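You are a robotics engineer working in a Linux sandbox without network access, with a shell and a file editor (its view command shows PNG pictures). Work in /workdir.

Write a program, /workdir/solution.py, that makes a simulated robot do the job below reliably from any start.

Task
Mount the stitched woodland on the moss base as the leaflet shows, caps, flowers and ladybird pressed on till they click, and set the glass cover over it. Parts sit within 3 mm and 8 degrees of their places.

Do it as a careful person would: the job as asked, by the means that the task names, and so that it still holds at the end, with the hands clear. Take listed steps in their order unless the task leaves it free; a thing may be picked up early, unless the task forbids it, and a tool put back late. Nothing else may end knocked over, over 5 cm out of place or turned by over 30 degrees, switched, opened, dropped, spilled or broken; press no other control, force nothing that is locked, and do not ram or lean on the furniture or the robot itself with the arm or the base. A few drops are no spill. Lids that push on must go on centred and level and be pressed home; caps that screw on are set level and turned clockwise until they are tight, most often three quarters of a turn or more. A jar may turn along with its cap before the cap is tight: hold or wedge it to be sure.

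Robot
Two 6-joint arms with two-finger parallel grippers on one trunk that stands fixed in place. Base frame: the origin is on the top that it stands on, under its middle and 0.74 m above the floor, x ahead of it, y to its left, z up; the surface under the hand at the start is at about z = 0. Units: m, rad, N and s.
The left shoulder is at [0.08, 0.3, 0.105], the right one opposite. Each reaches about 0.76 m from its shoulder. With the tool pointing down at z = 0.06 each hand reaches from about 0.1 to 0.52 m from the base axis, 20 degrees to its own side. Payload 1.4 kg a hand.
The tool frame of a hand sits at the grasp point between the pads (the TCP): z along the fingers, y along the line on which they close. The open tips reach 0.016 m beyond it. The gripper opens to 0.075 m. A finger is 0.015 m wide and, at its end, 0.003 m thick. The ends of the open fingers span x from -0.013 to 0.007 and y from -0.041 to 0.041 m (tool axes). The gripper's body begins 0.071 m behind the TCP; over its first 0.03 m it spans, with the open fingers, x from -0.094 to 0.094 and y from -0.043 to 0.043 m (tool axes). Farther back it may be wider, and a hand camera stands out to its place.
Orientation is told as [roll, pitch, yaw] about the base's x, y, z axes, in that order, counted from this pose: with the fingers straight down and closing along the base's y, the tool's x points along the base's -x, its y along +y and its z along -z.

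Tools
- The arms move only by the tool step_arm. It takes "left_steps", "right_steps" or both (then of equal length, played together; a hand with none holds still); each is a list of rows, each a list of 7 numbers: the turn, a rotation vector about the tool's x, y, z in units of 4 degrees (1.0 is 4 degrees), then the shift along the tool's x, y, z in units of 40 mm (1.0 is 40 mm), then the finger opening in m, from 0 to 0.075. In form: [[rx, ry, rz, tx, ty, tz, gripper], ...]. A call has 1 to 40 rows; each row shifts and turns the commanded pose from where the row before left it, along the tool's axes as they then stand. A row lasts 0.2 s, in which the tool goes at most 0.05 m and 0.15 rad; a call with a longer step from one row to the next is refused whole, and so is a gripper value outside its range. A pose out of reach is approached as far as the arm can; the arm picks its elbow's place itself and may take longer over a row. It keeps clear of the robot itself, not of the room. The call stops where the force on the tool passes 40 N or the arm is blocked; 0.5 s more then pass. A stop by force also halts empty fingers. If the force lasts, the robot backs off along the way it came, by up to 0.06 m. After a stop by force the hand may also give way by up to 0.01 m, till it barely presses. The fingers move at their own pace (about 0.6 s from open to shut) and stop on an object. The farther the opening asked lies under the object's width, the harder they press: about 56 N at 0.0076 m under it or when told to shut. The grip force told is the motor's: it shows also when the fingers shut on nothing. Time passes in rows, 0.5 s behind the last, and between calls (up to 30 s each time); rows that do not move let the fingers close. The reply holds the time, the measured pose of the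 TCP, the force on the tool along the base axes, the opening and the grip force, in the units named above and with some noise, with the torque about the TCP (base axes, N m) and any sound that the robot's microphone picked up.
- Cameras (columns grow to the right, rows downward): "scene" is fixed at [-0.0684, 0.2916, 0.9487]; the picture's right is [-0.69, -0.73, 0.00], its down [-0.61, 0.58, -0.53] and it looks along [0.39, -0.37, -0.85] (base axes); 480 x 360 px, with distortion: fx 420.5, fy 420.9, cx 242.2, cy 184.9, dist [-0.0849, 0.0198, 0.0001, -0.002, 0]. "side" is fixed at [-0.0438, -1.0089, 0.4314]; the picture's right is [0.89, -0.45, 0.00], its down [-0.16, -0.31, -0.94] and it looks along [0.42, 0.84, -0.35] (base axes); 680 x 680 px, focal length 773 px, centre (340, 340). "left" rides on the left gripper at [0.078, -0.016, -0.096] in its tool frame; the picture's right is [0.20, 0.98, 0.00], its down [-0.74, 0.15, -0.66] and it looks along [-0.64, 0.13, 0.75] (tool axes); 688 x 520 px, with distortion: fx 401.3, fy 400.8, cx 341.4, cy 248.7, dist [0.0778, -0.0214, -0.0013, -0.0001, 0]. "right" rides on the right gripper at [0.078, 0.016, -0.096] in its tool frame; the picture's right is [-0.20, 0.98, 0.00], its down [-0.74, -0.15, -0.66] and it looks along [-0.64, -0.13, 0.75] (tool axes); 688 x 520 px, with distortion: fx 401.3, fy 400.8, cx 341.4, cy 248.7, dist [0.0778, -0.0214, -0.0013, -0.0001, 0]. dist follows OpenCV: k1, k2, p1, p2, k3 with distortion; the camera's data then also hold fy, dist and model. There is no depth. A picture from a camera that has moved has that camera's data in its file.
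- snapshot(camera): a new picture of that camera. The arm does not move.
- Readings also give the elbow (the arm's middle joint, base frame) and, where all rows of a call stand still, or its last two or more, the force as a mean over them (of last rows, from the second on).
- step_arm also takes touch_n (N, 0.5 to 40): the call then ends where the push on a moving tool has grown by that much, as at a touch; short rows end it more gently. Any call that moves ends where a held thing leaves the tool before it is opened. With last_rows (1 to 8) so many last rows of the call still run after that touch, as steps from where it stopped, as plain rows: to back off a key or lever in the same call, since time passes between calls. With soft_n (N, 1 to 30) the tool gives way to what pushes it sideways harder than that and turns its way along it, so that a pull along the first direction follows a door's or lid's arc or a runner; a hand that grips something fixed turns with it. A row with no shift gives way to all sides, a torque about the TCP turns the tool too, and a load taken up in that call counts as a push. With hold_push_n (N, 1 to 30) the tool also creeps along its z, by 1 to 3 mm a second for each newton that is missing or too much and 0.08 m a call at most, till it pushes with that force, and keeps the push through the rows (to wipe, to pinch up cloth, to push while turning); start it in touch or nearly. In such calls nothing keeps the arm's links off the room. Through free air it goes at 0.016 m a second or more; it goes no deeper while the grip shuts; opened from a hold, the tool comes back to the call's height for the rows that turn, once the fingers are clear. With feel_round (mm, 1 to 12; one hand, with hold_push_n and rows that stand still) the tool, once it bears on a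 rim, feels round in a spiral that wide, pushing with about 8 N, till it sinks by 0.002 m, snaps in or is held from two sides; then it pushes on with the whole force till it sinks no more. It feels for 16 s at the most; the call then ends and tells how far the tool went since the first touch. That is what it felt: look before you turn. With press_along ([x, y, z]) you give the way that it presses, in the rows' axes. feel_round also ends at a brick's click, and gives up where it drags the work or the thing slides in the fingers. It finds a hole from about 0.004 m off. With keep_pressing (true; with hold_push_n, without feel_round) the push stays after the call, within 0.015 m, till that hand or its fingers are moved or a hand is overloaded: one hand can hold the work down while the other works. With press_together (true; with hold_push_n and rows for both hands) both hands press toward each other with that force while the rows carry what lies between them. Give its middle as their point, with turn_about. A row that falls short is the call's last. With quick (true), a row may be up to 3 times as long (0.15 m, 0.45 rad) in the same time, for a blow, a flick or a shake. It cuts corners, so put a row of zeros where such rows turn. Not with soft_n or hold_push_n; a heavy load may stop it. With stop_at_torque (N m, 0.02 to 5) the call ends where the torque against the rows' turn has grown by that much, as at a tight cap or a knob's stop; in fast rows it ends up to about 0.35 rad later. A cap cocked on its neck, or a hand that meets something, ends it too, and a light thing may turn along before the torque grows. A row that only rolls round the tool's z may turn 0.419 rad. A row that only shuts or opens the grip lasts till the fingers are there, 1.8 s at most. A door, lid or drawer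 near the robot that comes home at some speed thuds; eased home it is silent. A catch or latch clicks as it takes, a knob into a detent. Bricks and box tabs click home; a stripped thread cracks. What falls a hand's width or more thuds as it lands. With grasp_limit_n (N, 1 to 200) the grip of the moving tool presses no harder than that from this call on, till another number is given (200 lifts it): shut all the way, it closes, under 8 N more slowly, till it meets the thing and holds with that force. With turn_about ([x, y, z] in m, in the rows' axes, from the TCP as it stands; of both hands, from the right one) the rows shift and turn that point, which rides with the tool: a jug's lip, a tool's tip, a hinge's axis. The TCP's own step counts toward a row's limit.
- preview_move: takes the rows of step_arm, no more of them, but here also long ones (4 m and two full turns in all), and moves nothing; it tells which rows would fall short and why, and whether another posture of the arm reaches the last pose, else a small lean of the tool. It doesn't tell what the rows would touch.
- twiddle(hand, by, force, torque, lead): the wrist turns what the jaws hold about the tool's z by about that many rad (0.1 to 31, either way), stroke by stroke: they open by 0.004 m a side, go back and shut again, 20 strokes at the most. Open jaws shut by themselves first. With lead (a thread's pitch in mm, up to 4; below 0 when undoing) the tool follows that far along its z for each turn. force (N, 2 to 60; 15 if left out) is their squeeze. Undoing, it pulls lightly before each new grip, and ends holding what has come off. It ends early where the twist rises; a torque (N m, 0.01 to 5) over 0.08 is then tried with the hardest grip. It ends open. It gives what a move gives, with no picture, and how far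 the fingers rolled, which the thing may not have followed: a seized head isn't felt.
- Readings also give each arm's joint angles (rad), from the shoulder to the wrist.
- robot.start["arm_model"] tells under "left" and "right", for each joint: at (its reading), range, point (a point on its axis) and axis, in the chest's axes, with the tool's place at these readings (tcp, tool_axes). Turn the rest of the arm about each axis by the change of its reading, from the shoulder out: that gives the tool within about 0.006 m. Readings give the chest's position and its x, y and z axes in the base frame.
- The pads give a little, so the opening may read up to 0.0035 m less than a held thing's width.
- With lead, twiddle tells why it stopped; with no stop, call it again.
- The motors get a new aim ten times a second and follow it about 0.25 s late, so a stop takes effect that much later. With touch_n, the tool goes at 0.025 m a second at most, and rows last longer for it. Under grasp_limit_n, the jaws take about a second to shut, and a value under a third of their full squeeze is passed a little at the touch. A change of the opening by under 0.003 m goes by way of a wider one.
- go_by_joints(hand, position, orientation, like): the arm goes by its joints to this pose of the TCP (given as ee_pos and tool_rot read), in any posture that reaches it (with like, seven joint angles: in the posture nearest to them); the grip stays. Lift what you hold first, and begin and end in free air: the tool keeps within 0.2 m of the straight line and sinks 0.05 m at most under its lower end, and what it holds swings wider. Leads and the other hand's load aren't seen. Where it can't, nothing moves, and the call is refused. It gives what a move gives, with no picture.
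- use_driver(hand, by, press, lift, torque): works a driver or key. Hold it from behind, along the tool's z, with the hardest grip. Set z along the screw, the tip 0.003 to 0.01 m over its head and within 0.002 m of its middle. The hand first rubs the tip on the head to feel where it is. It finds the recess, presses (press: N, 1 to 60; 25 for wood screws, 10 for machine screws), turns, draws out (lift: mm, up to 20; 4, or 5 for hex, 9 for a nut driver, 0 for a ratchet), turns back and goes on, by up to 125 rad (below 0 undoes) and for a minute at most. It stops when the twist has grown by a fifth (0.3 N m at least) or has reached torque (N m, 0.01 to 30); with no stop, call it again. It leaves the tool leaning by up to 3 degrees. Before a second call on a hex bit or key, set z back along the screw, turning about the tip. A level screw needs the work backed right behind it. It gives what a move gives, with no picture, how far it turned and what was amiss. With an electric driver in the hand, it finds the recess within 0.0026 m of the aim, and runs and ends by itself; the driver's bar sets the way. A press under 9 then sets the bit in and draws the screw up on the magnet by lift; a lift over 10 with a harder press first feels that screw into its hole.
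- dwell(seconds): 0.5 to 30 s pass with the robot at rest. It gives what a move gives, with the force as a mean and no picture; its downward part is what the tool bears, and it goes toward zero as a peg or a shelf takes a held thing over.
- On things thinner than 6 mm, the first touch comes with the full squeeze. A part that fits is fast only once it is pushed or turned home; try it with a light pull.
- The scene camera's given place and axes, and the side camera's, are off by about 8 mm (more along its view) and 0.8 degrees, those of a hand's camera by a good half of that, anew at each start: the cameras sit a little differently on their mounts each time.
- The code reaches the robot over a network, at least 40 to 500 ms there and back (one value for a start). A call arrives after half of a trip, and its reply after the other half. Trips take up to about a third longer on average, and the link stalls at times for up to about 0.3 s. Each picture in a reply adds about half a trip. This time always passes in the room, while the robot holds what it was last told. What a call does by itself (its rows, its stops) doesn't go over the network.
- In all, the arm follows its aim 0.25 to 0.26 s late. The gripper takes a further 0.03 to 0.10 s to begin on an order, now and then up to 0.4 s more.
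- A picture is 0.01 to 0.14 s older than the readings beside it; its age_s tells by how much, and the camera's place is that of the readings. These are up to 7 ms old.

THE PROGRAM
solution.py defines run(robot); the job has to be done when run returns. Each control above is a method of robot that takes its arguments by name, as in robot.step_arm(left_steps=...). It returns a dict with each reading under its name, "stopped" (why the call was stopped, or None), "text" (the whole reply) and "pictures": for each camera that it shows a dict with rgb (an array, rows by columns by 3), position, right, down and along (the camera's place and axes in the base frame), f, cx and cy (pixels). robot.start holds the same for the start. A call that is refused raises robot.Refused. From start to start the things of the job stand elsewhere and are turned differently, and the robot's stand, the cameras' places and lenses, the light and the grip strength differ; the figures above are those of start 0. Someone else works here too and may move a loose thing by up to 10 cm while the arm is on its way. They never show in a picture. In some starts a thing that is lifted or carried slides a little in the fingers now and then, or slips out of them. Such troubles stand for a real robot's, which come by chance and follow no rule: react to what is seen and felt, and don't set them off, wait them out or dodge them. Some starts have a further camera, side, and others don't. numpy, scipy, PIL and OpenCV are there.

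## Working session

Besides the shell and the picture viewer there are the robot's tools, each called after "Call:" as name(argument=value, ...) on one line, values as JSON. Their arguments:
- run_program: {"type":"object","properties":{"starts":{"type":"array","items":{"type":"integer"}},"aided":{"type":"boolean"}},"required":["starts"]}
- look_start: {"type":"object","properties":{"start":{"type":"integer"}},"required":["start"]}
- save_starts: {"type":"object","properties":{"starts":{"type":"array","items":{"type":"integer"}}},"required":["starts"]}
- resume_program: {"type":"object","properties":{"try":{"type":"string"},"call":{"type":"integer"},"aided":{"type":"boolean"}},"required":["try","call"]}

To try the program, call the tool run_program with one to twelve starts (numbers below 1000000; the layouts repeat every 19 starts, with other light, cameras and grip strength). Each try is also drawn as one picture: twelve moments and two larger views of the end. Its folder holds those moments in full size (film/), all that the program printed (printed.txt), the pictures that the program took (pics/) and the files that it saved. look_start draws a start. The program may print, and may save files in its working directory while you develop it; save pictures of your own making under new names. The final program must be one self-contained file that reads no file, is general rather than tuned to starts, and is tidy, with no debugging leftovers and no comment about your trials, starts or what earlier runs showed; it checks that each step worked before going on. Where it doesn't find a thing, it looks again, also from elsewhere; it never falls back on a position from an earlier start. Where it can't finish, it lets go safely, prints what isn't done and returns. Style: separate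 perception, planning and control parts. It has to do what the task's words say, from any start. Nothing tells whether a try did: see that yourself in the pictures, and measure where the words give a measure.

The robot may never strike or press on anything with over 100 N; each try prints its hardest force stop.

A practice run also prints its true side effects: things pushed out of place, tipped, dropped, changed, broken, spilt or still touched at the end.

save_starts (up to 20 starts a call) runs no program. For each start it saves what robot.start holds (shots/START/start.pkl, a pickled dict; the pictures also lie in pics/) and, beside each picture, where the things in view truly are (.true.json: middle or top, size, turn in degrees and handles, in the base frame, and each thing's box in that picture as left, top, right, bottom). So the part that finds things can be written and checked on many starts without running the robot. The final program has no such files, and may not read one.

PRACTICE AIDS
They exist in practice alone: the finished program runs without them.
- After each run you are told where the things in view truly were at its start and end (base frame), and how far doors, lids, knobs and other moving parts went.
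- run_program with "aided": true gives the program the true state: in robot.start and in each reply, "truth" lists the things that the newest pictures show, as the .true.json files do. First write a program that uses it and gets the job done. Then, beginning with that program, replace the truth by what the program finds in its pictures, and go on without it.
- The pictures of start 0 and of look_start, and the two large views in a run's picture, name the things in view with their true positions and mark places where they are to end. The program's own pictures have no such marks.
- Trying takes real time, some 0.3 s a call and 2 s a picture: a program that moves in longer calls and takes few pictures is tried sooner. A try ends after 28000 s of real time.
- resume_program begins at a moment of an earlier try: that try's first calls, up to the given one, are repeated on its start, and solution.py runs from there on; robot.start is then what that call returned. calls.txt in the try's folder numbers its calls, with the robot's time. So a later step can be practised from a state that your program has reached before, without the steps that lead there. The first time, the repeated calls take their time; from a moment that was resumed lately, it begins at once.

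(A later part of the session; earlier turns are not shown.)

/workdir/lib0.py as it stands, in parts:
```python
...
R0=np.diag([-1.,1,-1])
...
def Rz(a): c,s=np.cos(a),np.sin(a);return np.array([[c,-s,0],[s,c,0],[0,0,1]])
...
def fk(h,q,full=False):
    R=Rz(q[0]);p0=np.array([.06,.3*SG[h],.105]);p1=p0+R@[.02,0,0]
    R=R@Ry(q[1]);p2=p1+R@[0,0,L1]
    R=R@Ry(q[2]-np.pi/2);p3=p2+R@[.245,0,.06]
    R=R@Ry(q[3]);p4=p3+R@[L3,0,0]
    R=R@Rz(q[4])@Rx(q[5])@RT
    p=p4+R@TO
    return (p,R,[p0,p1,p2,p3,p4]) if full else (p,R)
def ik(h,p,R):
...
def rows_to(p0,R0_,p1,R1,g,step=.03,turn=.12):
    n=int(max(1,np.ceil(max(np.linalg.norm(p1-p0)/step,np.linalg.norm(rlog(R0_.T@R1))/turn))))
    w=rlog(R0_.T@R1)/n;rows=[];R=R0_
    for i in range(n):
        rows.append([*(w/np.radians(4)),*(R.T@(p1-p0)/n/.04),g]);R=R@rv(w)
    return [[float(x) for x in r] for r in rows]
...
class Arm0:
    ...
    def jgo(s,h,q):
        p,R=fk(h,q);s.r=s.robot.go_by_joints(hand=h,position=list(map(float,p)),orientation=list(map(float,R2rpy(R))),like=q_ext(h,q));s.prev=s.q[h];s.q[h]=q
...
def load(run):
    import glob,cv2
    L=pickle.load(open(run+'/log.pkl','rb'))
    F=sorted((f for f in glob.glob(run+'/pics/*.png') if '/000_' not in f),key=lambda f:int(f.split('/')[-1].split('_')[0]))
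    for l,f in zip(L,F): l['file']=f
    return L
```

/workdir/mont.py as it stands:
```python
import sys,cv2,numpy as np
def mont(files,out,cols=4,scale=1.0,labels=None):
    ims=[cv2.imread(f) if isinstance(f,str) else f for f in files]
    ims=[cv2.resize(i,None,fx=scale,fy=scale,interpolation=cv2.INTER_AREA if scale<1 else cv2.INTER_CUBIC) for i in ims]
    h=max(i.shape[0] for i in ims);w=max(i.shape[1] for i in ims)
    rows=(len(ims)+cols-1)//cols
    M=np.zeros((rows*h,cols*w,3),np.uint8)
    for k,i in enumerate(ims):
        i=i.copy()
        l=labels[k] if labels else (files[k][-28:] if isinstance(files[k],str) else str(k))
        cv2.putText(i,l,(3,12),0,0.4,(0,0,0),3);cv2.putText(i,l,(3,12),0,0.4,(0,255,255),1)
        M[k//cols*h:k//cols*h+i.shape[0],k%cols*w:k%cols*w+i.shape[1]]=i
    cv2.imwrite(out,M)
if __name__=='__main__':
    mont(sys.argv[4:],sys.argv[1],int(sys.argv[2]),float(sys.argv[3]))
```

Call:
run_program(starts=[0,1,3,5,6,7,11,12,13,14,16,18], aided=true)

```text
start 0: the program ran to its end; ended at 115 s after 125 calls; force stops 0; side effects: none; picture: runs/006_start0/film.png
truly, at the start (base frame, m): moss base middle [0.316, -0.13, 0.017], turned -90.0 degrees; stitched snail middle [0.514, 0.139, 0.018], turned -112.0 degrees; stitched acorn middle [0.113, -0.031, 0.021], turned 73.0 degrees; stitched acorn middle [0.478, -0.073, 0.021], turned 152.0 degrees; tall fern middle [0.578, 0.173, 0.005], turned -175.0 degrees; short fern middle [0.492, 0.222, 0.005], turned 6.0 degrees; short toadstool stalk middle [0.565, 0.217, 0.023], turned 133.0 degrees; medium toadstool stalk middle [0.525, 0.321, 0.033], turned 141.0 degrees; tall toadstool stalk middle [0.421, 0.19, 0.05], turned -90.0 degrees; short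 flower stem middle [0.088, 0.065, 0.027], turned -18.0 degrees; tall flower stem middle [0.421, 0.12, 0.046], turned -90.0 degrees; glass cover middle [0.243, -0.502, 0.091], turned 56.0 degrees; toadstool cap middle [0.459, -0.292, 0.009], turned 30.0 degrees; toadstool cap middle [0.321, -0.287, 0.01], turned -137.0 degrees; toadstool cap middle [0.223, -0.298, 0.014], turned -45.0 degrees; flower head middle [0.464, -0.025, 0.009], turned 169.0 degrees
truly, at the end (base frame, m): moss base middle [0.316, -0.13, 0.017], turned -90.0 degrees; stitched snail middle [0.514, 0.139, 0.018], turned -112.0 degrees; stitched acorn middle [0.113, -0.031, 0.021], turned 73.0 degrees; stitched acorn middle [0.478, -0.073, 0.021], turned 152.0 degrees; tall fern middle [0.578, 0.173, 0.005], turned -175.0 degrees; short fern middle [0.492, 0.222, 0.005], turned 6.0 degrees; short toadstool stalk middle [0.565, 0.217, 0.023], turned 133.0 degrees; medium toadstool stalk middle [0.525, 0.321, 0.033], turned 141.0 degrees; tall toadstool stalk middle [0.421, 0.19, 0.05], turned -90.0 degrees; short flower stem middle [0.088, 0.065, 0.027], turned -18.0 degrees; tall flower stem middle [0.421, 0.12, 0.046], turned -90.0 degrees; glass cover middle [0.243, -0.502, 0.091], turned 56.0 degrees; toadstool cap middle [0.459, -0.292, 0.009], turned 30.0 degrees; toadstool cap middle [0.321, -0.287, 0.01], turned -137.0 degrees; toadstool cap middle [0.223, -0.298, 0.014], turned -45.0 degrees; flower head middle [0.464, -0.025, 0.009], turned 169.0 degrees
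11 8 11 8 7850 179

start 1: the program ran to its end; ended at 176 s after 125 calls; force stops 0; side effects: none; picture: runs/006_start1/film.png
truly, at the start (base frame, m): moss base middle [0.313, 0.246, 0.017], turned 90.0 degrees; stitched snail middle [0.17, 0.505, 0.018], turned -15.0 degrees; stitched acorn middle [0.19, 0.614, 0.01], turned -55.0 degrees; stitched acorn middle [0.128, 0.561, 0.021], turned 148.0 degrees; tall fern middle [0.48, 0.442, 0.05], turned -123.0 degrees; short fern middle [0.475, 0.25, 0.005], turned -162.0 degrees; short toadstool stalk middle [0.484, 0.497, 0.008], turned 89.0 degrees; medium toadstool stalk middle [0.105, 0.687, 0.033], turned 99.0 degrees; tall toadstool stalk middle [0.421, 0.59, 0.05], turned -90.0 degrees; short flower stem middle [0.442, 0.378, 0.027], turned -77.0 degrees; tall flower stem middle [0.421, 0.52, 0.046], turned -90.0 degrees; glass cover middle [0.187, -0.105, 0.091], turned -106.0 degrees; toadstool cap middle [0.232, 0.081, 0.009], turned 109.0 degrees; toadstool cap middle [0.509, -0.016, 0.01], turned -108.0 degrees; toadstool cap middle [0.146, 0.159, 0.014], turned -25.0 degrees; flower head middle [0.297, 0.52, 0.027], turned 150.0 degrees
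truly, at the end (base frame, m): moss base middle [0.313, 0.246, 0.017], turned 90.0 degrees; stitched snail middle [0.17, 0.505, 0.018], turned -15.0 degrees; stitched acorn middle [0.19, 0.614, 0.01], turned -55.0 degrees; stitched acorn middle [0.128, 0.561, 0.021], turned 148.0 degrees; tall fern middle [0.48, 0.442, 0.05], turned -123.0 degrees; short fern middle [0.475, 0.25, 0.005], turned -162.0 degrees; short toadstool stalk middle [0.484, 0.497, 0.008], turned 89.0 degrees; medium toadstool stalk middle [0.105, 0.687, 0.033], turned 99.0 degrees; tall toadstool stalk middle [0.421, 0.59, 0.05], turned -90.0 degrees; short flower stem middle [0.442, 0.378, 0.027], turned -77.0 degrees; tall flower stem middle [0.421, 0.52, 0.046], turned -90.0 degrees; glass cover middle [0.187, -0.105, 0.091], turned -106.0 degrees; toadstool cap middle [0.232, 0.081, 0.009], turned 109.0 degrees; toadstool cap middle [0.509, -0.016, 0.01], turned -108.0 degrees; toadstool cap middle [0.146, 0.159, 0.014], turned -25.0 degrees; flower head middle [0.297, 0.52, 0.027], turned 150.0 degrees
11 8 11 8 7799 218

start 3: the program ran to its end; ended at 117 s after 124 calls; force stops 0; side effects: none; picture: runs/006_start3/film.png
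truly, at the start (base frame, m): moss base middle [0.317, -0.008, 0.017], turned -87.0 degrees; stitched snail middle [0.164, 0.332, 0.018], turned -134.0 degrees; stitched acorn middle [0.135, 0.069, 0.021], turned 11.0 degrees; stitched acorn middle [0.31, 0.445, 0.027], turned -114.0 degrees; tall fern middle [0.551, 0.333, 0.005], turned -149.0 degrees; short fern middle [0.463, 0.099, 0.005], turned -2.0 degrees; short toadstool stalk middle [0.129, 0.172, 0.023], turned -99.0 degrees; medium toadstool stalk middle [0.187, 0.225, 0.033], turned -35.0 degrees; tall toadstool stalk middle [0.421, 0.34, 0.05], turned -90.0 degrees; short flower stem middle [0.51, 0.472, 0.027], turned -175.0 degrees; tall flower stem middle [0.421, 0.27, 0.046], turned -90.0 degrees; glass cover middle [0.264, -0.378, 0.091], turned -95.0 degrees; toadstool cap middle [0.439, -0.371, 0.009], turned -177.0 degrees; toadstool cap middle [0.339, -0.212, 0.01], turned 88.0 degrees; toadstool cap middle [0.111, -0.126, 0.014], turned -136.0 degrees; flower head middle [0.392, 0.197, 0.027], turned -139.0 degrees
truly, at the end (base frame, m): moss base middle [0.317, -0.008, 0.017], turned -87.0 degrees; stitched snail middle [0.164, 0.332, 0.018], turned -134.0 degrees; stitched acorn middle [0.135, 0.069, 0.021], turned 11.0 degrees; stitched acorn middle [0.31, 0.445, 0.027], turned -114.0 degrees; tall fern middle [0.551, 0.333, 0.005], turned -149.0 degrees; short fern middle [0.463, 0.099, 0.005], turned -2.0 degrees; short toadstool stalk middle [0.129, 0.172, 0.023], turned -99.0 degrees; medium toadstool stalk middle [0.187, 0.225, 0.033], turned -35.0 degrees; tall toadstool stalk middle [0.421, 0.34, 0.05], turned -90.0 degrees; short flower stem middle [0.51, 0.472, 0.027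], turned -175.0 degrees; tall flower stem middle [0.421, 0.27, 0.046], turned -90.0 degrees; glass cover middle [0.264, -0.378, 0.091], turned -95.0 degrees; toadstool cap middle [0.439, -0.371, 0.009], turned -177.0 degrees; toadstool cap middle [0.339, -0.212, 0.01], turned 88.0 degrees; toadstool cap middle [0.111, -0.126, 0.014], turned -136.0 degrees; flower head middle [0.392, 0.197, 0.027], turned -139.0 degrees
11 8 11 8 7809 188

start 5: the program ran to its end; ended at 124 s after 124 calls; force stops 0; side effects: none; picture: runs/006_start5/film.png
truly, at the start (base frame, m): moss base middle [0.324, 0.015, 0.017], turned -93.0 degrees; stitched snail middle [0.182, 0.245, 0.018], turned 45.0 degrees; stitched acorn middle [0.537, 0.363, 0.021], turned 23.0 degrees; stitched acorn middle [0.12, 0.064, 0.021], turned -57.0 degrees; tall fern middle [0.497, 0.261, 0.005], turned 57.0 degrees; short fern middle [0.182, 0.455, 0.005], turned -19.0 degrees; short toadstool stalk middle [0.519, 0.428, 0.023], turned 4.0 degrees; medium toadstool stalk middle [0.402, 0.471, 0.033], turned 92.0 degrees; tall toadstool stalk middle [0.421, 0.34, 0.05], turned -90.0 degrees; short flower stem middle [0.579, 0.335, 0.027], turned -49.0 degrees; tall flower stem middle [0.421, 0.27, 0.046], turned -90.0 degrees; glass cover middle [0.389, -0.324, 0.091], turned 92.0 degrees; toadstool cap middle [0.104, -0.002, 0.01], turned 174.0 degrees; toadstool cap middle [0.163, -0.164, 0.014], turned 23.0 degrees; flower head middle [0.224, 0.518, 0.009], turned -17.0 degrees; flower head middle [0.188, 0.175, 0.009], turned -56.0 degrees
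truly, at the end (base frame, m): moss base middle [0.324, 0.015, 0.017], turned -93.0 degrees; stitched snail middle [0.182, 0.245, 0.018], turned 45.0 degrees; stitched acorn middle [0.537, 0.363, 0.021], turned 23.0 degrees; stitched acorn middle [0.12, 0.064, 0.021], turned -57.0 degrees; tall fern middle [0.497, 0.261, 0.005], turned 57.0 degrees; short fern middle [0.182, 0.455, 0.005], turned -19.0 degrees; short toadstool stalk middle [0.519, 0.428, 0.023], turned 4.0 degrees; medium toadstool stalk middle [0.402, 0.471, 0.033], turned 92.0 degrees; tall toadstool stalk middle [0.421, 0.34, 0.05], turned -90.0 degrees; short flower stem middle [0.579, 0.335, 0.027], turned -49.0 degrees; tall flower stem middle [0.421, 0.27, 0.046], turned -90.0 degrees; glass cover middle [0.389, -0.324, 0.091], turned 92.0 degrees; toadstool cap middle [0.294, -0.18, 0.009], turned -123.0 degrees; toadstool cap middle [0.104, -0.002, 0.01], turned 174.0 degrees; toadstool cap middle [0.163, -0.164, 0.014], turned 23.0 degrees; flower head middle [0.224, 0.518, 0.009], turned -17.0 degrees
11 8 11 8 7852 186

start 6: the program ran to its end; ended at 173 s after 125 calls; force stops 0; side effects: none; picture: runs/006_start6/film.png
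truly, at the start (base frame, m): moss base middle [0.316, -0.13, 0.017], turned -90.0 degrees; stitched snail middle [0.191, 0.027, 0.007], turned -93.0 degrees; stitched acorn middle [0.272, 0.005, 0.021], turned 35.0 degrees; stitched acorn middle [0.52, 0.315, 0.021], turned 171.0 degrees; tall fern middle [0.403, 0.372, 0.005], turned 147.0 degrees; short fern middle [0.292, 0.349, 0.005], turned 97.0 degrees; short toadstool stalk middle [0.12, -0.055, 0.023], turned 130.0 degrees; medium toadstool stalk middle [0.14, 0.137, 0.033], turned 28.0 degrees; tall toadstool stalk middle [0.421, 0.19, 0.05], turned -90.0 degrees; short flower stem middle [0.365, 0.004, 0.027], turned 130.0 degrees; tall flower stem middle [0.421, 0.12, 0.046], turned -90.0 degrees; glass cover middle [0.182, -0.515, 0.091], turned -3.0 degrees; toadstool cap middle [0.459, -0.161, 0.009], turned -4.0 degrees; toadstool cap middle [0.339, -0.378, 0.01], turned -78.0 degrees; toadstool cap middle [0.151, -0.321, 0.014], turned 106.0 degrees; flower head middle [0.48, 0.206, 0.009], turned 115.0 degrees
truly, at the end (base frame, m): moss base middle [0.316, -0.13, 0.017], turned -90.0 degrees; stitched acorn middle [0.272, 0.005, 0.021], turned 35.0 degrees; stitched acorn middle [0.52, 0.315, 0.021], turned 171.0 degrees; tall fern middle [0.403, 0.372, 0.005], turned 147.0 degrees; short fern middle [0.292, 0.349, 0.005], turned 97.0 degrees; short toadstool stalk middle [0.12, -0.055, 0.023], turned 130.0 degrees; medium toadstool stalk middle [0.14, 0.137, 0.033], turned 28.0 degrees; tall toadstool stalk middle [0.421, 0.19, 0.05], turned -90.0 degrees; short flower stem middle [0.365, 0.004, 0.027], turned 130.0 degrees; tall flower stem middle [0.421, 0.12, 0.046], turned -90.0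 degrees; glass cover middle [0.182, -0.515, 0.091], turned -3.0 degrees; toadstool cap middle [0.459, -0.161, 0.009], turned -4.0 degrees; toadstool cap middle [0.339, -0.378, 0.01], turned -78.0 degrees; toadstool cap middle [0.151, -0.321, 0.014], turned 106.0 degrees; flower head middle [0.48, 0.206, 0.009], turned 115.0 degrees; flower head middle [0.462, -0.025, 0.009], turned -99.0 degrees
11 8 11 8 7771 221

start 7: the program ran to its end; ended at 134 s after 128 calls; force stops 0; side effects: none; picture: runs/006_start7/film.png
truly, at the start (base frame, m): moss base middle [0.301, -0.058, 0.017], turned -84.0 degrees; stitched snail middle [0.188, 0.332, 0.007], turned 111.0 degrees; stitched acorn middle [0.093, 0.031, 0.021], turned 144.0 degrees; stitched acorn middle [0.145, 0.345, 0.01], turned -126.0 degrees; tall fern middle [0.569, 0.261, 0.005], turned -14.0 degrees; short fern middle [0.191, 0.248, 0.005], turned -36.0 degrees; short toadstool stalk middle [0.234, 0.43, 0.023], turned -50.0 degrees; medium toadstool stalk middle [0.263, 0.093, 0.033], turned -47.0 degrees; tall toadstool stalk middle [0.421, 0.29, 0.05], turned -90.0 degrees; short flower stem middle [0.153, 0.374, 0.027], turned 55.0 degrees; tall flower stem middle [0.421, 0.22, 0.046], turned -90.0 degrees; glass cover middle [0.263, -0.444, 0.091], turned 88.0 degrees; toadstool cap middle [0.159, -0.218, 0.009], turned 176.0 degrees; toadstool cap middle [0.447, -0.254, 0.01], turned -91.0 degrees; toadstool cap middle [0.078, -0.15, 0.014], turned 97.0 degrees; flower head middle [0.14, 0.267, 0.009], turned 106.0 degrees
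truly, at the end (base frame, m): moss base middle [0.301, -0.058, 0.017], turned -84.0 degrees; stitched snail middle [0.188, 0.332, 0.007], turned 111.0 degrees; stitched acorn middle [0.093, 0.031, 0.021], turned 144.0 degrees; stitched acorn middle [0.145, 0.345, 0.01], turned -126.0 degrees; tall fern middle [0.569, 0.261, 0.005], turned -14.0 degrees; short fern middle [0.191, 0.248, 0.005], turned -36.0 degrees; short toadstool stalk middle [0.234, 0.43, 0.023], turned -50.0 degrees; medium toadstool stalk middle [0.263, 0.093, 0.033], turned -47.0 degrees; tall toadstool stalk middle [0.421, 0.29, 0.05], turned -90.0 degrees; short flower stem middle [0.153, 0.374, 0.027], turned 55.0 degrees; tall flower stem middle [0.421, 0.22, 0.046], turned -90.0 degrees; glass cover middle [0.263, -0.444, 0.091], turned 88.0 degrees; toadstool cap middle [0.159, -0.218, 0.009], turned 176.0 degrees; toadstool cap middle [0.447, -0.254, 0.01], turned -91.0 degrees; toadstool cap middle [0.078, -0.15, 0.014], turned 97.0 degrees; flower head middle [0.14, 0.267, 0.009], turned 106.0 degrees
11 8 11 8 7768 200

start 11: the program ran to its end; ended at 120 s after 125 calls; force stops 0; side effects: none; picture: runs/006_start11/film.png
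truly, at the start (base frame, m): moss base middle [0.281, 0.363, 0.017], turned 15.0 degrees; stitched snail middle [0.079, 0.751, 0.018], turned 56.0 degrees; stitched acorn middle [0.448, 0.33, 0.021], turned -85.0 degrees; stitched acorn middle [0.058, 0.495, 0.021], turned -127.0 degrees; tall fern middle [0.611, 0.74, 0.005], turned -33.0 degrees; short fern middle [0.457, 0.399, 0.005], turned 121.0 degrees; short toadstool stalk middle [0.482, 0.536, 0.023], turned -175.0 degrees; medium toadstool stalk middle [0.512, 0.604, 0.033], turned 52.0 degrees; tall toadstool stalk middle [0.421, 0.69, 0.05], turned -90.0 degrees; short flower stem middle [0.162, 0.631, 0.027], turned 140.0 degrees; tall flower stem middle [0.421, 0.62, 0.046], turned -90.0 degrees; glass cover middle [0.443, -0.023, 0.091], turned -164.0 degrees; toadstool cap middle [0.278, -0.027, 0.009], turned 99.0 degrees; toadstool cap middle [0.161, 0.184, 0.01], turned -16.0 degrees; toadstool cap middle [0.468, 0.268, 0.014], turned -13.0 degrees; flower head middle [0.354, 0.618, 0.027], turned 48.0 degrees
truly, at the end (base frame, m): moss base middle [0.281, 0.363, 0.017], turned 15.0 degrees; stitched snail middle [0.079, 0.751, 0.018], turned 56.0 degrees; stitched acorn middle [0.448, 0.33, 0.021], turned -85.0 degrees; stitched acorn middle [0.058, 0.495, 0.021], turned -127.0 degrees; tall fern middle [0.611, 0.74, 0.005], turned -33.0 degrees; short fern middle [0.457, 0.399, 0.005], turned 121.0 degrees; short toadstool stalk middle [0.482, 0.536, 0.023], turned -175.0 degrees; medium toadstool stalk middle [0.512, 0.604, 0.033], turned 52.0 degrees; tall toadstool stalk middle [0.421, 0.69, 0.05], turned -90.0 degrees; short flower stem middle [0.162, 0.631, 0.027], turned 140.0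 degrees; tall flower stem middle [0.421, 0.62, 0.046], turned -90.0 degrees; glass cover middle [0.443, -0.023, 0.091], turned -164.0 degrees; toadstool cap middle [0.278, -0.027, 0.009], turned 99.0 degrees; toadstool cap middle [0.161, 0.184, 0.01], turned -16.0 degrees; toadstool cap middle [0.468, 0.268, 0.014], turned -13.0 degrees; flower head middle [0.354, 0.618, 0.027], turned 48.0 degrees
11 8 11 8 7811 190

start 12: the program ran to its end; ended at 139 s after 125 calls; force stops 0; side effects: none; picture: runs/006_start12/film.png
truly, at the start (base frame, m): moss base middle [0.334, 0.266, 0.017], turned 170.0 degrees; stitched snail middle [0.556, 0.611, 0.018], turned -76.0 degrees; stitched acorn middle [0.278, 0.721, 0.01], turned 151.0 degrees; stitched acorn middle [0.603, 0.678, 0.021], turned 8.0 degrees; tall fern middle [0.074, 0.496, 0.005], turned 123.0 degrees; short fern middle [0.551, 0.531, 0.005], turned 174.0 degrees; short toadstool stalk middle [0.118, 0.597, 0.023], turned 100.0 degrees; medium toadstool stalk middle [0.125, 0.647, 0.033], turned -155.0 degrees; tall toadstool stalk middle [0.421, 0.59, 0.05], turned -90.0 degrees; short flower stem middle [0.155, 0.539, 0.027], turned -10.0 degrees; tall flower stem middle [0.421, 0.52, 0.046], turned -90.0 degrees; glass cover middle [0.45, -0.123, 0.091], turned -104.0 degrees; toadstool cap middle [0.429, 0.102, 0.009], turned 119.0 degrees; toadstool cap middle [0.31, 0.072, 0.01], turned -84.0 degrees; toadstool cap middle [0.229, 0.085, 0.014], turned 158.0 degrees; flower head middle [0.175, 0.716, 0.009], turned -111.0 degrees
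truly, at the end (base frame, m): moss base middle [0.334, 0.266, 0.017], turned 170.0 degrees; stitched snail middle [0.556, 0.611, 0.018], turned -76.0 degrees; stitched acorn middle [0.278, 0.721, 0.01], turned 151.0 degrees; stitched acorn middle [0.603, 0.678, 0.021], turned 8.0 degrees; tall fern middle [0.074, 0.496, 0.005], turned 123.0 degrees; short fern middle [0.551, 0.531, 0.005], turned 174.0 degrees; short toadstool stalk middle [0.118, 0.597, 0.023], turned 100.0 degrees; medium toadstool stalk middle [0.125, 0.647, 0.033], turned -155.0 degrees; tall toadstool stalk middle [0.421, 0.59, 0.05], turned -90.0 degrees; short flower stem middle [0.155, 0.539, 0.027], turned -10.0 degrees; tall flower stem middle [0.421, 0.52, 0.046], turned -90.0 degrees; glass cover middle [0.45, -0.123, 0.091], turned -104.0 degrees; toadstool cap middle [0.429, 0.102, 0.009], turned 119.0 degrees; toadstool cap middle [0.31, 0.072, 0.01], turned -84.0 degrees; toadstool cap middle [0.229, 0.085, 0.014], turned 158.0 degrees; flower head middle [0.175, 0.716, 0.009], turned -111.0 degrees
11 8 11 8 7849 196

start 13: the program ran to its end; ended at 142 s after 125 calls; force stops 0; side effects: none; picture: runs/006_start13/film.png
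truly, at the start (base frame, m): moss base middle [0.316, 0.27, 0.017], turned -90.0 degrees; stitched snail middle [0.214, 0.731, 0.018], turned 132.0 degrees; stitched acorn middle [0.061, 0.502, 0.021], turned -11.0 degrees; stitched acorn middle [0.473, 0.385, 0.021], turned 5.0 degrees; tall fern middle [0.161, 0.453, 0.005], turned -164.0 degrees; short fern middle [0.505, 0.639, 0.005], turned 59.0 degrees; short toadstool stalk middle [0.479, 0.44, 0.023], turned -126.0 degrees; medium toadstool stalk middle [0.449, 0.34, 0.033], turned 149.0 degrees; tall toadstool stalk middle [0.421, 0.59, 0.05], turned -90.0 degrees; short flower stem middle [0.022, 0.52, 0.027], turned -42.0 degrees; tall flower stem middle [0.421, 0.52, 0.046], turned -90.0 degrees; glass cover middle [0.202, -0.089, 0.091], turned 147.0 degrees; toadstool cap middle [0.502, -0.037, 0.009], turned -74.0 degrees; toadstool cap middle [0.407, 0.081, 0.01], turned -84.0 degrees; toadstool cap middle [0.116, 0.109, 0.014], turned -105.0 degrees; flower head middle [0.239, 0.64, 0.027], turned -52.0 degrees
truly, at the end (base frame, m): moss base middle [0.316, 0.27, 0.017], turned -90.0 degrees; stitched snail middle [0.214, 0.731, 0.018], turned 132.0 degrees; stitched acorn middle [0.061, 0.502, 0.021], turned -11.0 degrees; stitched acorn middle [0.473, 0.385, 0.021], turned 5.0 degrees; tall fern middle [0.161, 0.453, 0.005], turned -164.0 degrees; short fern middle [0.505, 0.639, 0.005], turned 59.0 degrees; short toadstool stalk middle [0.479, 0.44, 0.023], turned -126.0 degrees; medium toadstool stalk middle [0.449, 0.34, 0.033], turned 149.0 degrees; tall toadstool stalk middle [0.421, 0.59, 0.05], turned -90.0 degrees; short flower stem middle [0.022, 0.52, 0.027], turned -42.0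 degrees; tall flower stem middle [0.421, 0.52, 0.046], turned -90.0 degrees; glass cover middle [0.202, -0.089, 0.091], turned 147.0 degrees; toadstool cap middle [0.502, -0.037, 0.009], turned -74.0 degrees; toadstool cap middle [0.407, 0.081, 0.01], turned -84.0 degrees; toadstool cap middle [0.116, 0.109, 0.014], turned -105.0 degrees; flower head middle [0.239, 0.64, 0.027], turned -52.0 degrees
11 8 11 8 7773 201

start 14: the program ran to its end; ended at 119 s after 127 calls; force stops 0; side effects: none; picture: runs/006_start14/film.png
truly, at the start (base frame, m): moss base middle [0.355, -0.038, 0.017], turned -80.0 degrees; stitched snail middle [0.387, 0.431, 0.018], turned 37.0 degrees; stitched acorn middle [0.194, 0.021, 0.021], turned -124.0 degrees; stitched acorn middle [0.14, 0.054, 0.021], turned 24.0 degrees; tall fern middle [0.083, 0.156, 0.005], turned -61.0 degrees; short fern middle [0.601, 0.345, 0.005], turned 111.0 degrees; short toadstool stalk middle [0.173, 0.304, 0.023], turned 118.0 degrees; medium toadstool stalk middle [0.504, 0.284, 0.033], turned -84.0 degrees; tall toadstool stalk middle [0.421, 0.29, 0.05], turned -90.0 degrees; short flower stem middle [0.486, 0.14, 0.027], turned 139.0 degrees; tall flower stem middle [0.421, 0.22, 0.046], turned -90.0 degrees; glass cover middle [0.422, -0.39, 0.091], turned 28.0 degrees; toadstool cap middle [0.175, -0.095, 0.009], turned 28.0 degrees; toadstool cap middle [0.218, -0.337, 0.01], turned 22.0 degrees; toadstool cap middle [0.239, -0.22, 0.014], turned 82.0 degrees; flower head middle [0.209, 0.393, 0.011], turned -178.0 degrees
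truly, at the end (base frame, m): moss base middle [0.355, -0.038, 0.017], turned -80.0 degrees; stitched snail middle [0.387, 0.431, 0.018], turned 37.0 degrees; stitched acorn middle [0.194, 0.021, 0.021], turned -124.0 degrees; stitched acorn middle [0.14, 0.054, 0.021], turned 24.0 degrees; tall fern middle [0.083, 0.156, 0.005], turned -61.0 degrees; short fern middle [0.601, 0.345, 0.005], turned 111.0 degrees; short toadstool stalk middle [0.173, 0.304, 0.023], turned 118.0 degrees; medium toadstool stalk middle [0.504, 0.284, 0.033], turned -84.0 degrees; tall toadstool stalk middle [0.421, 0.29, 0.05], turned -90.0 degrees; short flower stem middle [0.486, 0.14, 0.027], turned 139.0 degrees; tall flower stem middle [0.421, 0.22, 0.046], turned -90.0 degrees; glass cover middle [0.422, -0.39, 0.091], turned 28.0 degrees; toadstool cap middle [0.175, -0.095, 0.009], turned 28.0 degrees; toadstool cap middle [0.218, -0.337, 0.01], turned 22.0 degrees; toadstool cap middle [0.239, -0.22, 0.014], turned 82.0 degrees; flower head middle [0.209, 0.393, 0.011], turned -178.0 degrees
11 8 11 8 7774 187

start 16: the program ran to its end; ended at 150 s after 127 calls; force stops 0; side effects: none; picture: runs/006_start16/film.png
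truly, at the start (base frame, m): moss base middle [0.313, -0.169, 0.017], turned -84.0 degrees; stitched snail middle [0.19, 0.182, 0.007], turned -58.0 degrees; stitched acorn middle [0.544, 0.178, 0.021], turned -115.0 degrees; stitched acorn middle [0.357, -0.013, 0.01], turned -178.0 degrees; tall fern middle [0.346, 0.319, 0.005], turned -113.0 degrees; short fern middle [0.092, -0.091, 0.005], turned -172.0 degrees; short toadstool stalk middle [0.455, 0.273, 0.028], turned 38.0 degrees; medium toadstool stalk middle [0.536, 0.24, 0.033], turned 105.0 degrees; tall toadstool stalk middle [0.421, 0.19, 0.05], turned -90.0 degrees; short flower stem middle [0.332, 0.361, 0.027], turned 31.0 degrees; tall flower stem middle [0.421, 0.12, 0.046], turned -90.0 degrees; glass cover middle [0.136, -0.489, 0.091], turned -110.0 degrees; toadstool cap middle [0.386, -0.347, 0.009], turned -85.0 degrees; toadstool cap middle [0.386, -0.45, 0.01], turned 139.0 degrees; toadstool cap middle [0.15, -0.318, 0.014], turned -1.0 degrees; flower head middle [0.152, 0.009, 0.009], turned 45.0 degrees
truly, at the end (base frame, m): moss base middle [0.313, -0.169, 0.017], turned -84.0 degrees; stitched snail middle [0.19, 0.182, 0.007], turned -58.0 degrees; stitched acorn middle [0.544, 0.178, 0.021], turned -115.0 degrees; stitched acorn middle [0.357, -0.013, 0.01], turned -178.0 degrees; tall fern middle [0.346, 0.319, 0.005], turned -113.0 degrees; short fern middle [0.092, -0.091, 0.005], turned -172.0 degrees; short toadstool stalk middle [0.455, 0.273, 0.028], turned 38.0 degrees; medium toadstool stalk middle [0.536, 0.24, 0.033], turned 105.0 degrees; tall toadstool stalk middle [0.421, 0.19, 0.05], turned -90.0 degrees; short flower stem middle [0.332, 0.361, 0.027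], turned 31.0 degrees; tall flower stem middle [0.421, 0.12, 0.046], turned -90.0 degrees; glass cover middle [0.136, -0.489, 0.091], turned -110.0 degrees; toadstool cap middle [0.386, -0.347, 0.009], turned -85.0 degrees; toadstool cap middle [0.386, -0.45, 0.01], turned 139.0 degrees; toadstool cap middle [0.15, -0.318, 0.014], turned -1.0 degrees; flower head middle [0.152, 0.009, 0.009], turned 45.0 degrees
11 8 11 8 7829 201

start 18: the program ran to its end; ended at 128 s after 127 calls; force stops 0; side effects: none; picture: runs/006_start18/film.png
truly, at the start (base frame, m): moss base middle [0.316, 0.266, 0.017], turned -82.0 degrees; stitched snail middle [0.313, 0.736, 0.018], turned 155.0 degrees; stitched acorn middle [0.154, 0.353, 0.021], turned 37.0 degrees; tall fern middle [0.082, 0.566, 0.005], turned -36.0 degrees; short fern middle [0.51, 0.608, 0.005], turned 137.0 degrees; short toadstool stalk middle [0.479, 0.241, 0.023], turned 34.0 degrees; medium toadstool stalk middle [0.08, 0.463, 0.033], turned -166.0 degrees; tall toadstool stalk middle [0.421, 0.59, 0.05], turned -90.0 degrees; short flower stem middle [0.162, 0.477, 0.027], turned -109.0 degrees; tall flower stem middle [0.421, 0.52, 0.046], turned -90.0 degrees; glass cover middle [0.357, -0.124, 0.091], turned 166.0 degrees; toadstool cap middle [0.065, 0.157, 0.009], turned -147.0 degrees; toadstool cap middle [0.086, 0.066, 0.01], turned -130.0 degrees; toadstool cap middle [0.228, 0.083, 0.014], turned -158.0 degrees; flower head middle [0.088, 0.626, 0.009], turned -117.0 degrees; flower head middle [0.414, 0.651, 0.027], turned 121.0 degrees
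truly, at the end (base frame, m): moss base middle [0.316, 0.266, 0.017], turned -82.0 degrees; stitched snail middle [0.313, 0.736, 0.018], turned 155.0 degrees; stitched acorn middle [0.154, 0.353, 0.021], turned 37.0 degrees; tall fern middle [0.082, 0.566, 0.005], turned -36.0 degrees; short fern middle [0.51, 0.608, 0.005], turned 137.0 degrees; short toadstool stalk middle [0.479, 0.241, 0.023], turned 34.0 degrees; medium toadstool stalk middle [0.08, 0.463, 0.033], turned -166.0 degrees; tall toadstool stalk middle [0.421, 0.59, 0.05], turned -90.0 degrees; short flower stem middle [0.162, 0.477, 0.027], turned -109.0 degrees; tall flower stem middle [0.421, 0.52, 0.046], turned -90.0 degrees; glass cover middle [0.357, -0.124, 0.091], turned 166.0 degrees; toadstool cap middle [0.065, 0.157, 0.009], turned -147.0 degrees; toadstool cap middle [0.086, 0.066, 0.01], turned -130.0 degrees; toadstool cap middle [0.228, 0.083, 0.014], turned -158.0 degrees; flower head middle [0.088, 0.626, 0.009], turned -117.0 degrees; flower head middle [0.414, 0.651, 0.027], turned 121.0 degrees
11 8 11 8 7810 189
```

```bash
cd /workdir
python3 - <<'E'
from lib0 import *
from mont import mont
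L=load('runs/006_start1');F=[l['file'] for l in L if l['tag']=='survey']
mont(F[:11]+[F[14]],'v/a.png',4,.65)
E
```

```text
(no output)
```

View /workdir/v/a.png

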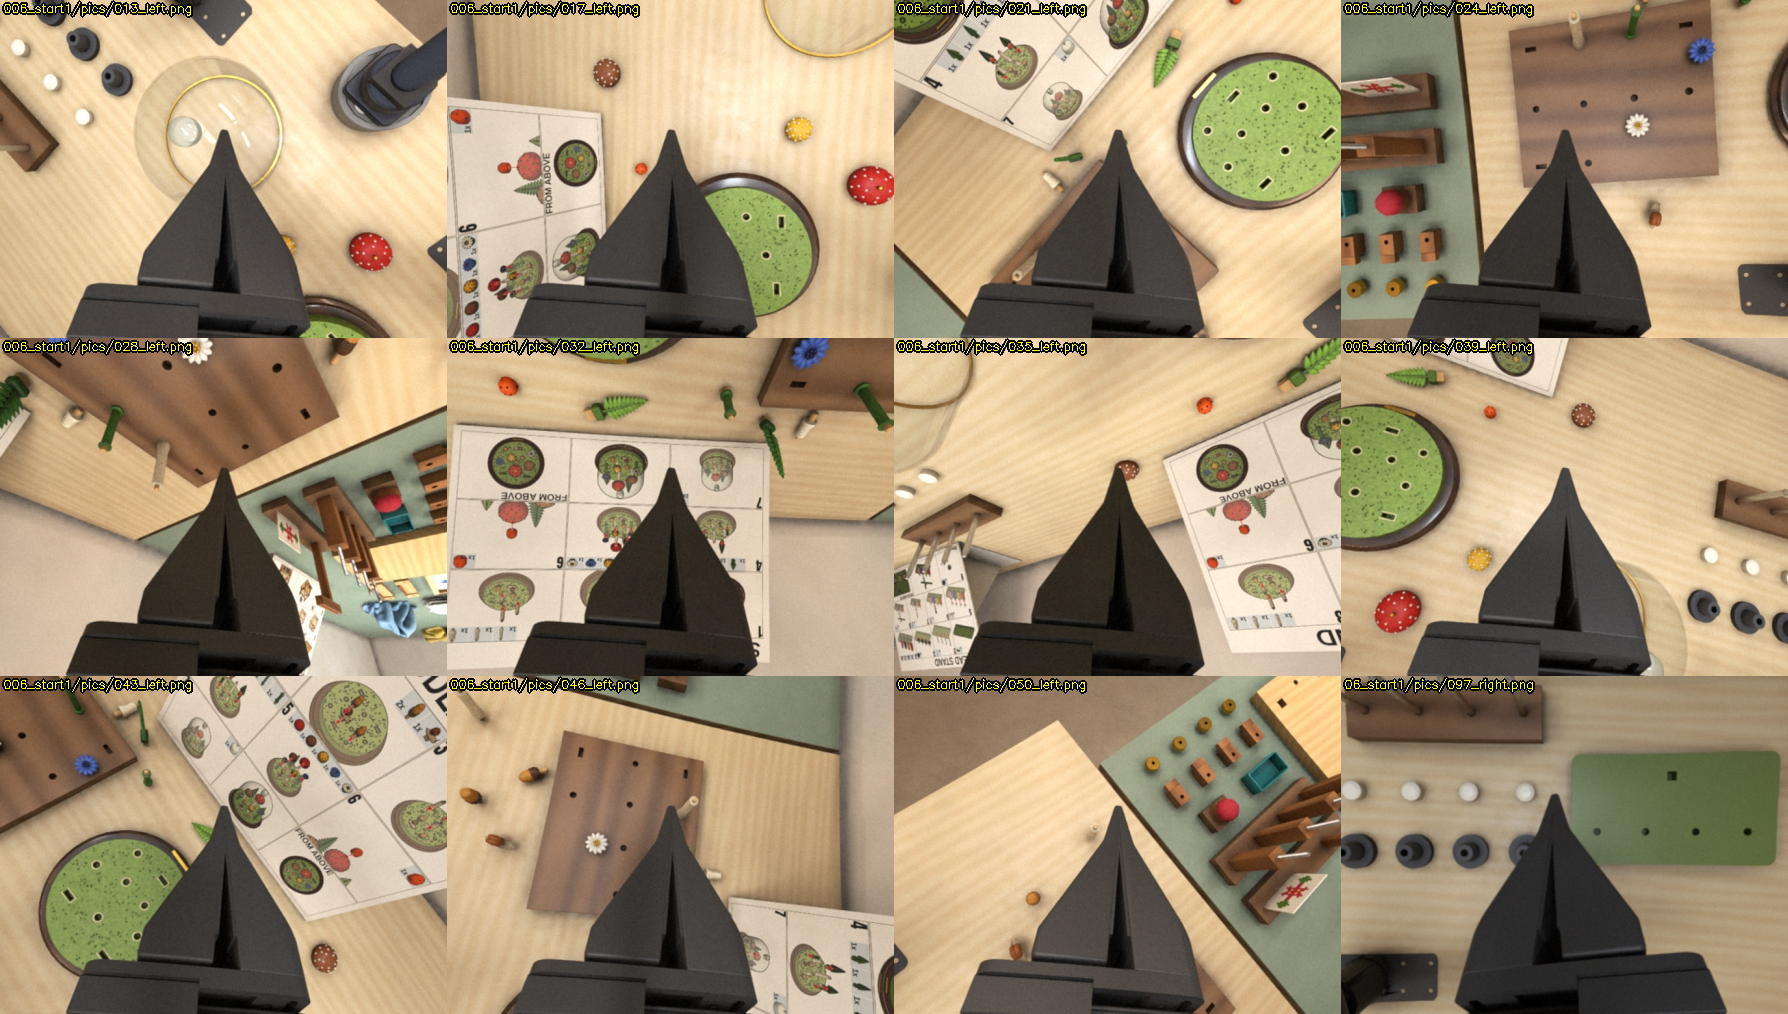

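```bash
mkdir -p /workdir/src; cd /workdir; cat > src/00_head.py <<'E'
"""Mounts the stitched woodland on its moss base and sets the glass cover over it.

The file is in six parts: geometry, models of the robot and the kit, perception, planning,
control, and the job itself.  Lengths are in metres, angles in radians, poses are 4x4 matrices.
"""
import base64
import heapq
import itertools
import zlib
from dataclasses import dataclass, field
from functools import cached_property, lru_cache

import cv2
import numpy as np

E
cat > src/10_geometry.py <<'E'
# =============================================================================================
# Geometry
# =============================================================================================

MM = 1e-3
DEG = np.pi / 180
X, Y, Z = np.eye(3)
norm = np.linalg.norm


def unit(v):
    return v / np.maximum(norm(v, axis=-1, keepdims=True), 1e-12)


def wrap(angle):
    return (angle + np.pi) % (2 * np.pi) - np.pi


def shift(v):
    """Pure translation(s)."""
    v = np.asarray(v, float)
    pose = np.tile(np.eye(4), v.shape[:-1] + (1, 1))
    pose[..., :3, 3] = v
    return pose


def _axis_turn(i, j, angle):
    angle = np.asarray(angle, float)
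    pose = np.tile(np.eye(4), angle.shape + (1, 1))
    pose[..., i, i] = pose[..., j, j] = np.cos(angle)
    pose[..., j, i] = np.sin(angle)
    pose[..., i, j] = -pose[..., j, i]
    return pose


def turn_x(angle):
    return _axis_turn(1, 2, angle)


def turn_y(angle):
    return _axis_turn(2, 0, angle)


def turn_z(angle):
    return _axis_turn(0, 1, angle)


def turn(vector):
    """Pure rotation from a rotation vector."""
    pose = np.eye(4)
    pose[:3, :3] = cv2.Rodrigues(np.array(vector, float))[0]
    return pose


def turn_vector(pose):
    return cv2.Rodrigues(np.ascontiguousarray(pose[:3, :3]))[0].ravel()


def turn_onto(a, b):
    """The shortest rotation that takes direction a to direction b."""
    axis = np.cross(a, b)
    angle = np.arctan2(norm(axis), a @ b)
    if norm(axis) < 1e-9:
        axis = np.cross(a, X if abs(a[0]) < 0.9 else Y)
    return turn(unit(axis) * angle)


def angle_between(a, b):
    return np.arccos(np.clip(np.sum(unit(a) * unit(b), -1), -1, 1))


def inverse(pose):
    out = np.zeros_like(pose)
    out[..., :3, :3] = np.swapaxes(pose[..., :3, :3], -1, -2)
    out[..., :3, 3:] = -out[..., :3, :3] @ pose[..., :3, 3:]
    out[..., 3, 3] = 1
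    return out


def apply(pose, points):
    """Transforms a point or an (n, 3) array of points by a pose or a batch of poses."""
    points = np.asarray(points)
    if points.ndim == 1:
        return pose[..., :3, :3] @ points + pose[..., :3, 3]
    return points @ np.swapaxes(pose[..., :3, :3], -1, -2) + pose[..., None, :3, 3]


def about(point, rotation):
    """A rotation whose axis passes through the point."""
    return shift(point) @ rotation @ shift(-np.asarray(point, float))


def heading(pose):
    return np.arctan2(pose[..., 1, 0], pose[..., 0, 0])


def least_squares(residuals, start, rounds=8, step=1e-4):
    """Damped Gauss-Newton with numeric derivatives, for unknowns scaled to about one."""
    x = np.array(start, float)
    r = residuals(x)
    for _ in range(rounds):
        slope = np.stack([(residuals(x + d) - r) / step for d in np.eye(len(x)) * step], 1)
        move = -np.linalg.solve(slope.T @ slope + 1e-9 * np.eye(len(x)), slope.T @ r)
        for share in (1.0, 0.3, 0.1):
            trial = residuals(x + share * move)
            if trial @ trial < r @ r:
                break
        else:
            break
        gain = r @ r - trial @ trial
        x, r = x + share * move, trial
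        if gain < 1e-3:
            break
    return x


def soften(residual, scale):
    """Reshapes residuals so that their squares follow a Cauchy loss, which discounts outliers."""
    return np.sign(residual) * scale * np.sqrt(np.log1p((residual / scale) ** 2))


E
cat > src/20_arm_model.py <<'E'
# =============================================================================================
# Models: the arms
# =============================================================================================

SIDES = {"left": 1, "right": -1}
UPPER_ARM, FOREARM, WRIST_LINK = 0.264, np.array([0.245, 0.0, 0.060]), 0.074
SHOULDER_OFFSET = 0.02
WRIST_TO_TOOL = turn_y(np.pi / 2) @ shift([0.044, 0.0, 0.1664])
TOOL_DOWN = turn_y(np.pi)
FULL_OPENING = 0.075

# Joints, alike for both arms: swivel, shoulder, elbow, wrist pitch, wrist yaw, roll.
JOINT_LOW = np.array([-2.58, -1.535, 0.035, -1.535, -1.535, -2.059])
JOINT_HIGH = np.array([2.58, 2.059, 3.054, 1.535, 1.535, 2.059])

CAMERA_MOUNT = {1: shift([0.0783, -0.01625, -0.09625]) @ turn([-0.5993, -0.4881, 1.3047]),
                -1: shift([0.0783, 0.01625, -0.09625]) @ turn([-0.5150, -0.6328, 1.6903])}


def swivel_point(side):
    return np.array([0.06, 0.3 * side, 0.105])


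def link_frames(side, q):
    """Frames of upper arm, forearm, wrist link and tool for joint angles q (may be a batch)."""
    q = np.moveaxis(np.asarray(q, float), -1, 0)
    upper = shift(swivel_point(side)) @ turn_z(q[0]) @ shift(X * SHOULDER_OFFSET) @ turn_y(q[1])
    fore = upper @ shift(Z * UPPER_ARM) @ turn_y(q[2] - np.pi / 2)
    wrist = fore @ shift(FOREARM) @ turn_y(q[3])
    tool = wrist @ shift(X * WRIST_LINK) @ turn_z(q[4]) @ turn_x(q[5]) @ WRIST_TO_TOOL
    return upper, fore, wrist, tool


def forward(side, q):
    return link_frames(side, q)[3]


def backward(side, tool):
    """Elbow-up joint angles for tool pose(s); NaN where the arm is too short."""
    flange = tool @ inverse(WRIST_TO_TOOL)
    w = flange[..., :3, 3] - swivel_point(side)
    swivel = np.arctan2(w[..., 1], w[..., 0])
    local = turn_z(-swivel) @ flange
    yaw = np.arcsin(np.clip(local[..., 1, 0], -1, 1))
    pitch = np.arctan2(-local[..., 2, 0], local[..., 0, 0])
    rest = turn_z(-yaw) @ turn_y(-pitch) @ local
    roll = np.arctan2(rest[..., 2, 1], rest[..., 1, 1])
    out = np.hypot(w[..., 0], w[..., 1]) - SHOULDER_OFFSET - WRIST_LINK * np.cos(pitch)
    up = w[..., 2] + WRIST_LINK * np.sin(pitch)
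    fore = norm(FOREARM)
    cosine = (out ** 2 + up ** 2 - UPPER_ARM ** 2 - fore ** 2) / (2 * UPPER_ARM * fore)
    bend = np.arccos(np.where(abs(cosine) < 1, cosine, np.nan))
    shoulder = np.arctan2(out, up) - np.arctan2(fore * np.sin(bend),
                                                UPPER_ARM + fore * np.cos(bend))
    elbow = bend + np.arctan2(FOREARM[2], FOREARM[0])
    return np.stack([swivel, shoulder, elbow, pitch - shoulder - elbow + np.pi / 2, yaw, roll], -1)


def gravity_torques(q):
    """Torque of the arm's own weight about each joint, in N m."""
    upper, fore, wrist, tool = link_frames(1, q)
    centre = apply(wrist, X * WRIST_LINK)
    weights = [(13.7, apply(upper, Z * UPPER_ARM / 2)), (9.8, apply(fore, FOREARM / 2)),
               (4.6, apply(wrist, [0.0555, 0, 0.05])), (10.8, apply(tool, [-0.0376, 0, -0.1187]))]
    hinges = [(frame[..., :3, 3], frame[..., :3, 1]) for frame in (upper, fore, wrist)]
    hinges.append((centre, wrist[..., :3, 2]))
    torques = np.zeros(np.shape(q))
    for j, (point, axis) in enumerate(hinges):
        moment = sum(weight * (place - point) for weight, place in weights[j:])
        torques[..., j + 1] = axis[..., 1] * moment[..., 0] - axis[..., 0] * moment[..., 1]
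    return torques


class Kinematics:
    """Where a hand and its camera truly are, given the motors' angles.

    The errors are joint offsets, sag under gravity, a shift and lean of the whole arm, and the
    camera's seat on its mount.  They are given in units of their expected spread.
    """

    SPREAD = np.r_[0.025, 0.025, 0.05, 0.05, 0.04, 0.05,  0.0007, 0.002, 0.005, 0.008,
                   [0.012] * 3, [0.008] * 2,  [0.003] * 3, [0.006] * 3]
    USUAL_SAG = np.array([0.0023, 0.008, 0.004, 0.018])

    def __init__(self, side, errors=None):
        self.side = side
        self.errors = np.zeros(len(self.SPREAD)) if errors is None else errors
        e = self.errors * self.SPREAD
        self.offsets = e[:6]
        self.sag = np.r_[0, self.USUAL_SAG + e[6:10], 0]
        self.stand = shift(e[10:13]) @ about(swivel_point(side), turn([e[13], e[14], 0]))
        self.mount = shift(e[15:18]) @ CAMERA_MOUNT[side] @ turn(e[18:21])

    def frames(self, q, torques=None):
        torques = gravity_torques(q) if torques is None else torques
        angles = q + self.offsets + self.sag * torques
        return [self.stand @ frame for frame in link_frames(self.side, angles)]

    def tool(self, q, torques=None):
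        return self.frames(q, torques)[3]

    def motors(self, tool):
        """Motor angles that bring the tool to the pose(s); NaN where it is out of reach."""
        angles = backward(self.side, inverse(self.stand) @ tool) - self.offsets
        q = angles - self.sag * gravity_torques(angles)
        return angles - self.sag * gravity_torques(q)


def joint_room(q):
    """How far the joints are from their ends and the elbow from being straight; < 0 if beyond."""
    room = np.minimum(np.minimum(q - JOINT_LOW, JOINT_HIGH - q).min(-1), q[..., 2] - 0.5)
    return np.nan_to_num(room, nan=-1.0)


E
cat > build.py <<'E'
import glob,sys
s=''.join(open(f).read() for f in sorted(glob.glob('/workdir/src/*.py')))
open('/workdir/sol.py','w').write(s)
if 'final' in sys.argv: open('/workdir/solution.py','w').write(s.rstrip()+'\n')
E
python3 build.py
cat > solution.py <<'E'
import sys,os,time
sys.path.insert(0,'/workdir')
from lib0 import *
def run(robot):
    h='left';A=Arm0(robot,[0,-1]);log=[]
    q0=ik(h,np.array([.33,.30,.07]),Rz(.3)@R0);A.jgo(h,ik(h,np.array([.33,.30,.13]),Rz(.3)@R0))
    def to(q,wait=2,tag='',**kw):
        rows=rows_to(*fk(h,A.q[h]),*fk(h,q),0,step=kw.pop('step',.03))+[[0]*6+[0]]*wait
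        r=robot.step_arm(left_steps=rows,**kw);A.q[h]=q.copy()
        log.append((tag,q.copy(),ik(h,*pose(r,h)),r['left_contact_force'],r['clock'],r['left_ee_pos']));return r
    to(q0)
    st=np.array([.002,.005,.005,.004,.004,.004])
    for k in list(range(0,12))+list(range(12,-6,-1))+list(range(-6,8)): to(q0+st*k*[1,1,-1,1,1,1],tag='stair')
    # press on the holder
    p,R=fk(h,q0)
    for z in list(np.arange(.05,.005,-.003))+list(np.arange(.008,.056,.004)):
        r=to(ik(h,np.r_[p[:2],z],R),tag='press')
    print(r['text'])
    r=to(ik(h,np.r_[p[:2],.01],R),tag='touch',touch_n=5,step=.003);print(r['stopped'],'|',r['text'][-500:],r['left_ee_pos'])
    for k in range(2): r=robot.step_arm(left_steps=[[0]*7]*2);print(r['left_ee_pos'],r['left_contact_force'])
    r=robot.step_arm(left_steps=[[0,0,0,0,0,-1,0]]+[[0]*7]*2);print(r['left_ee_pos'],r['left_contact_force'])
    pickle.dump(log,open('log.pkl','wb'))
E
```

```text
(no output)
```

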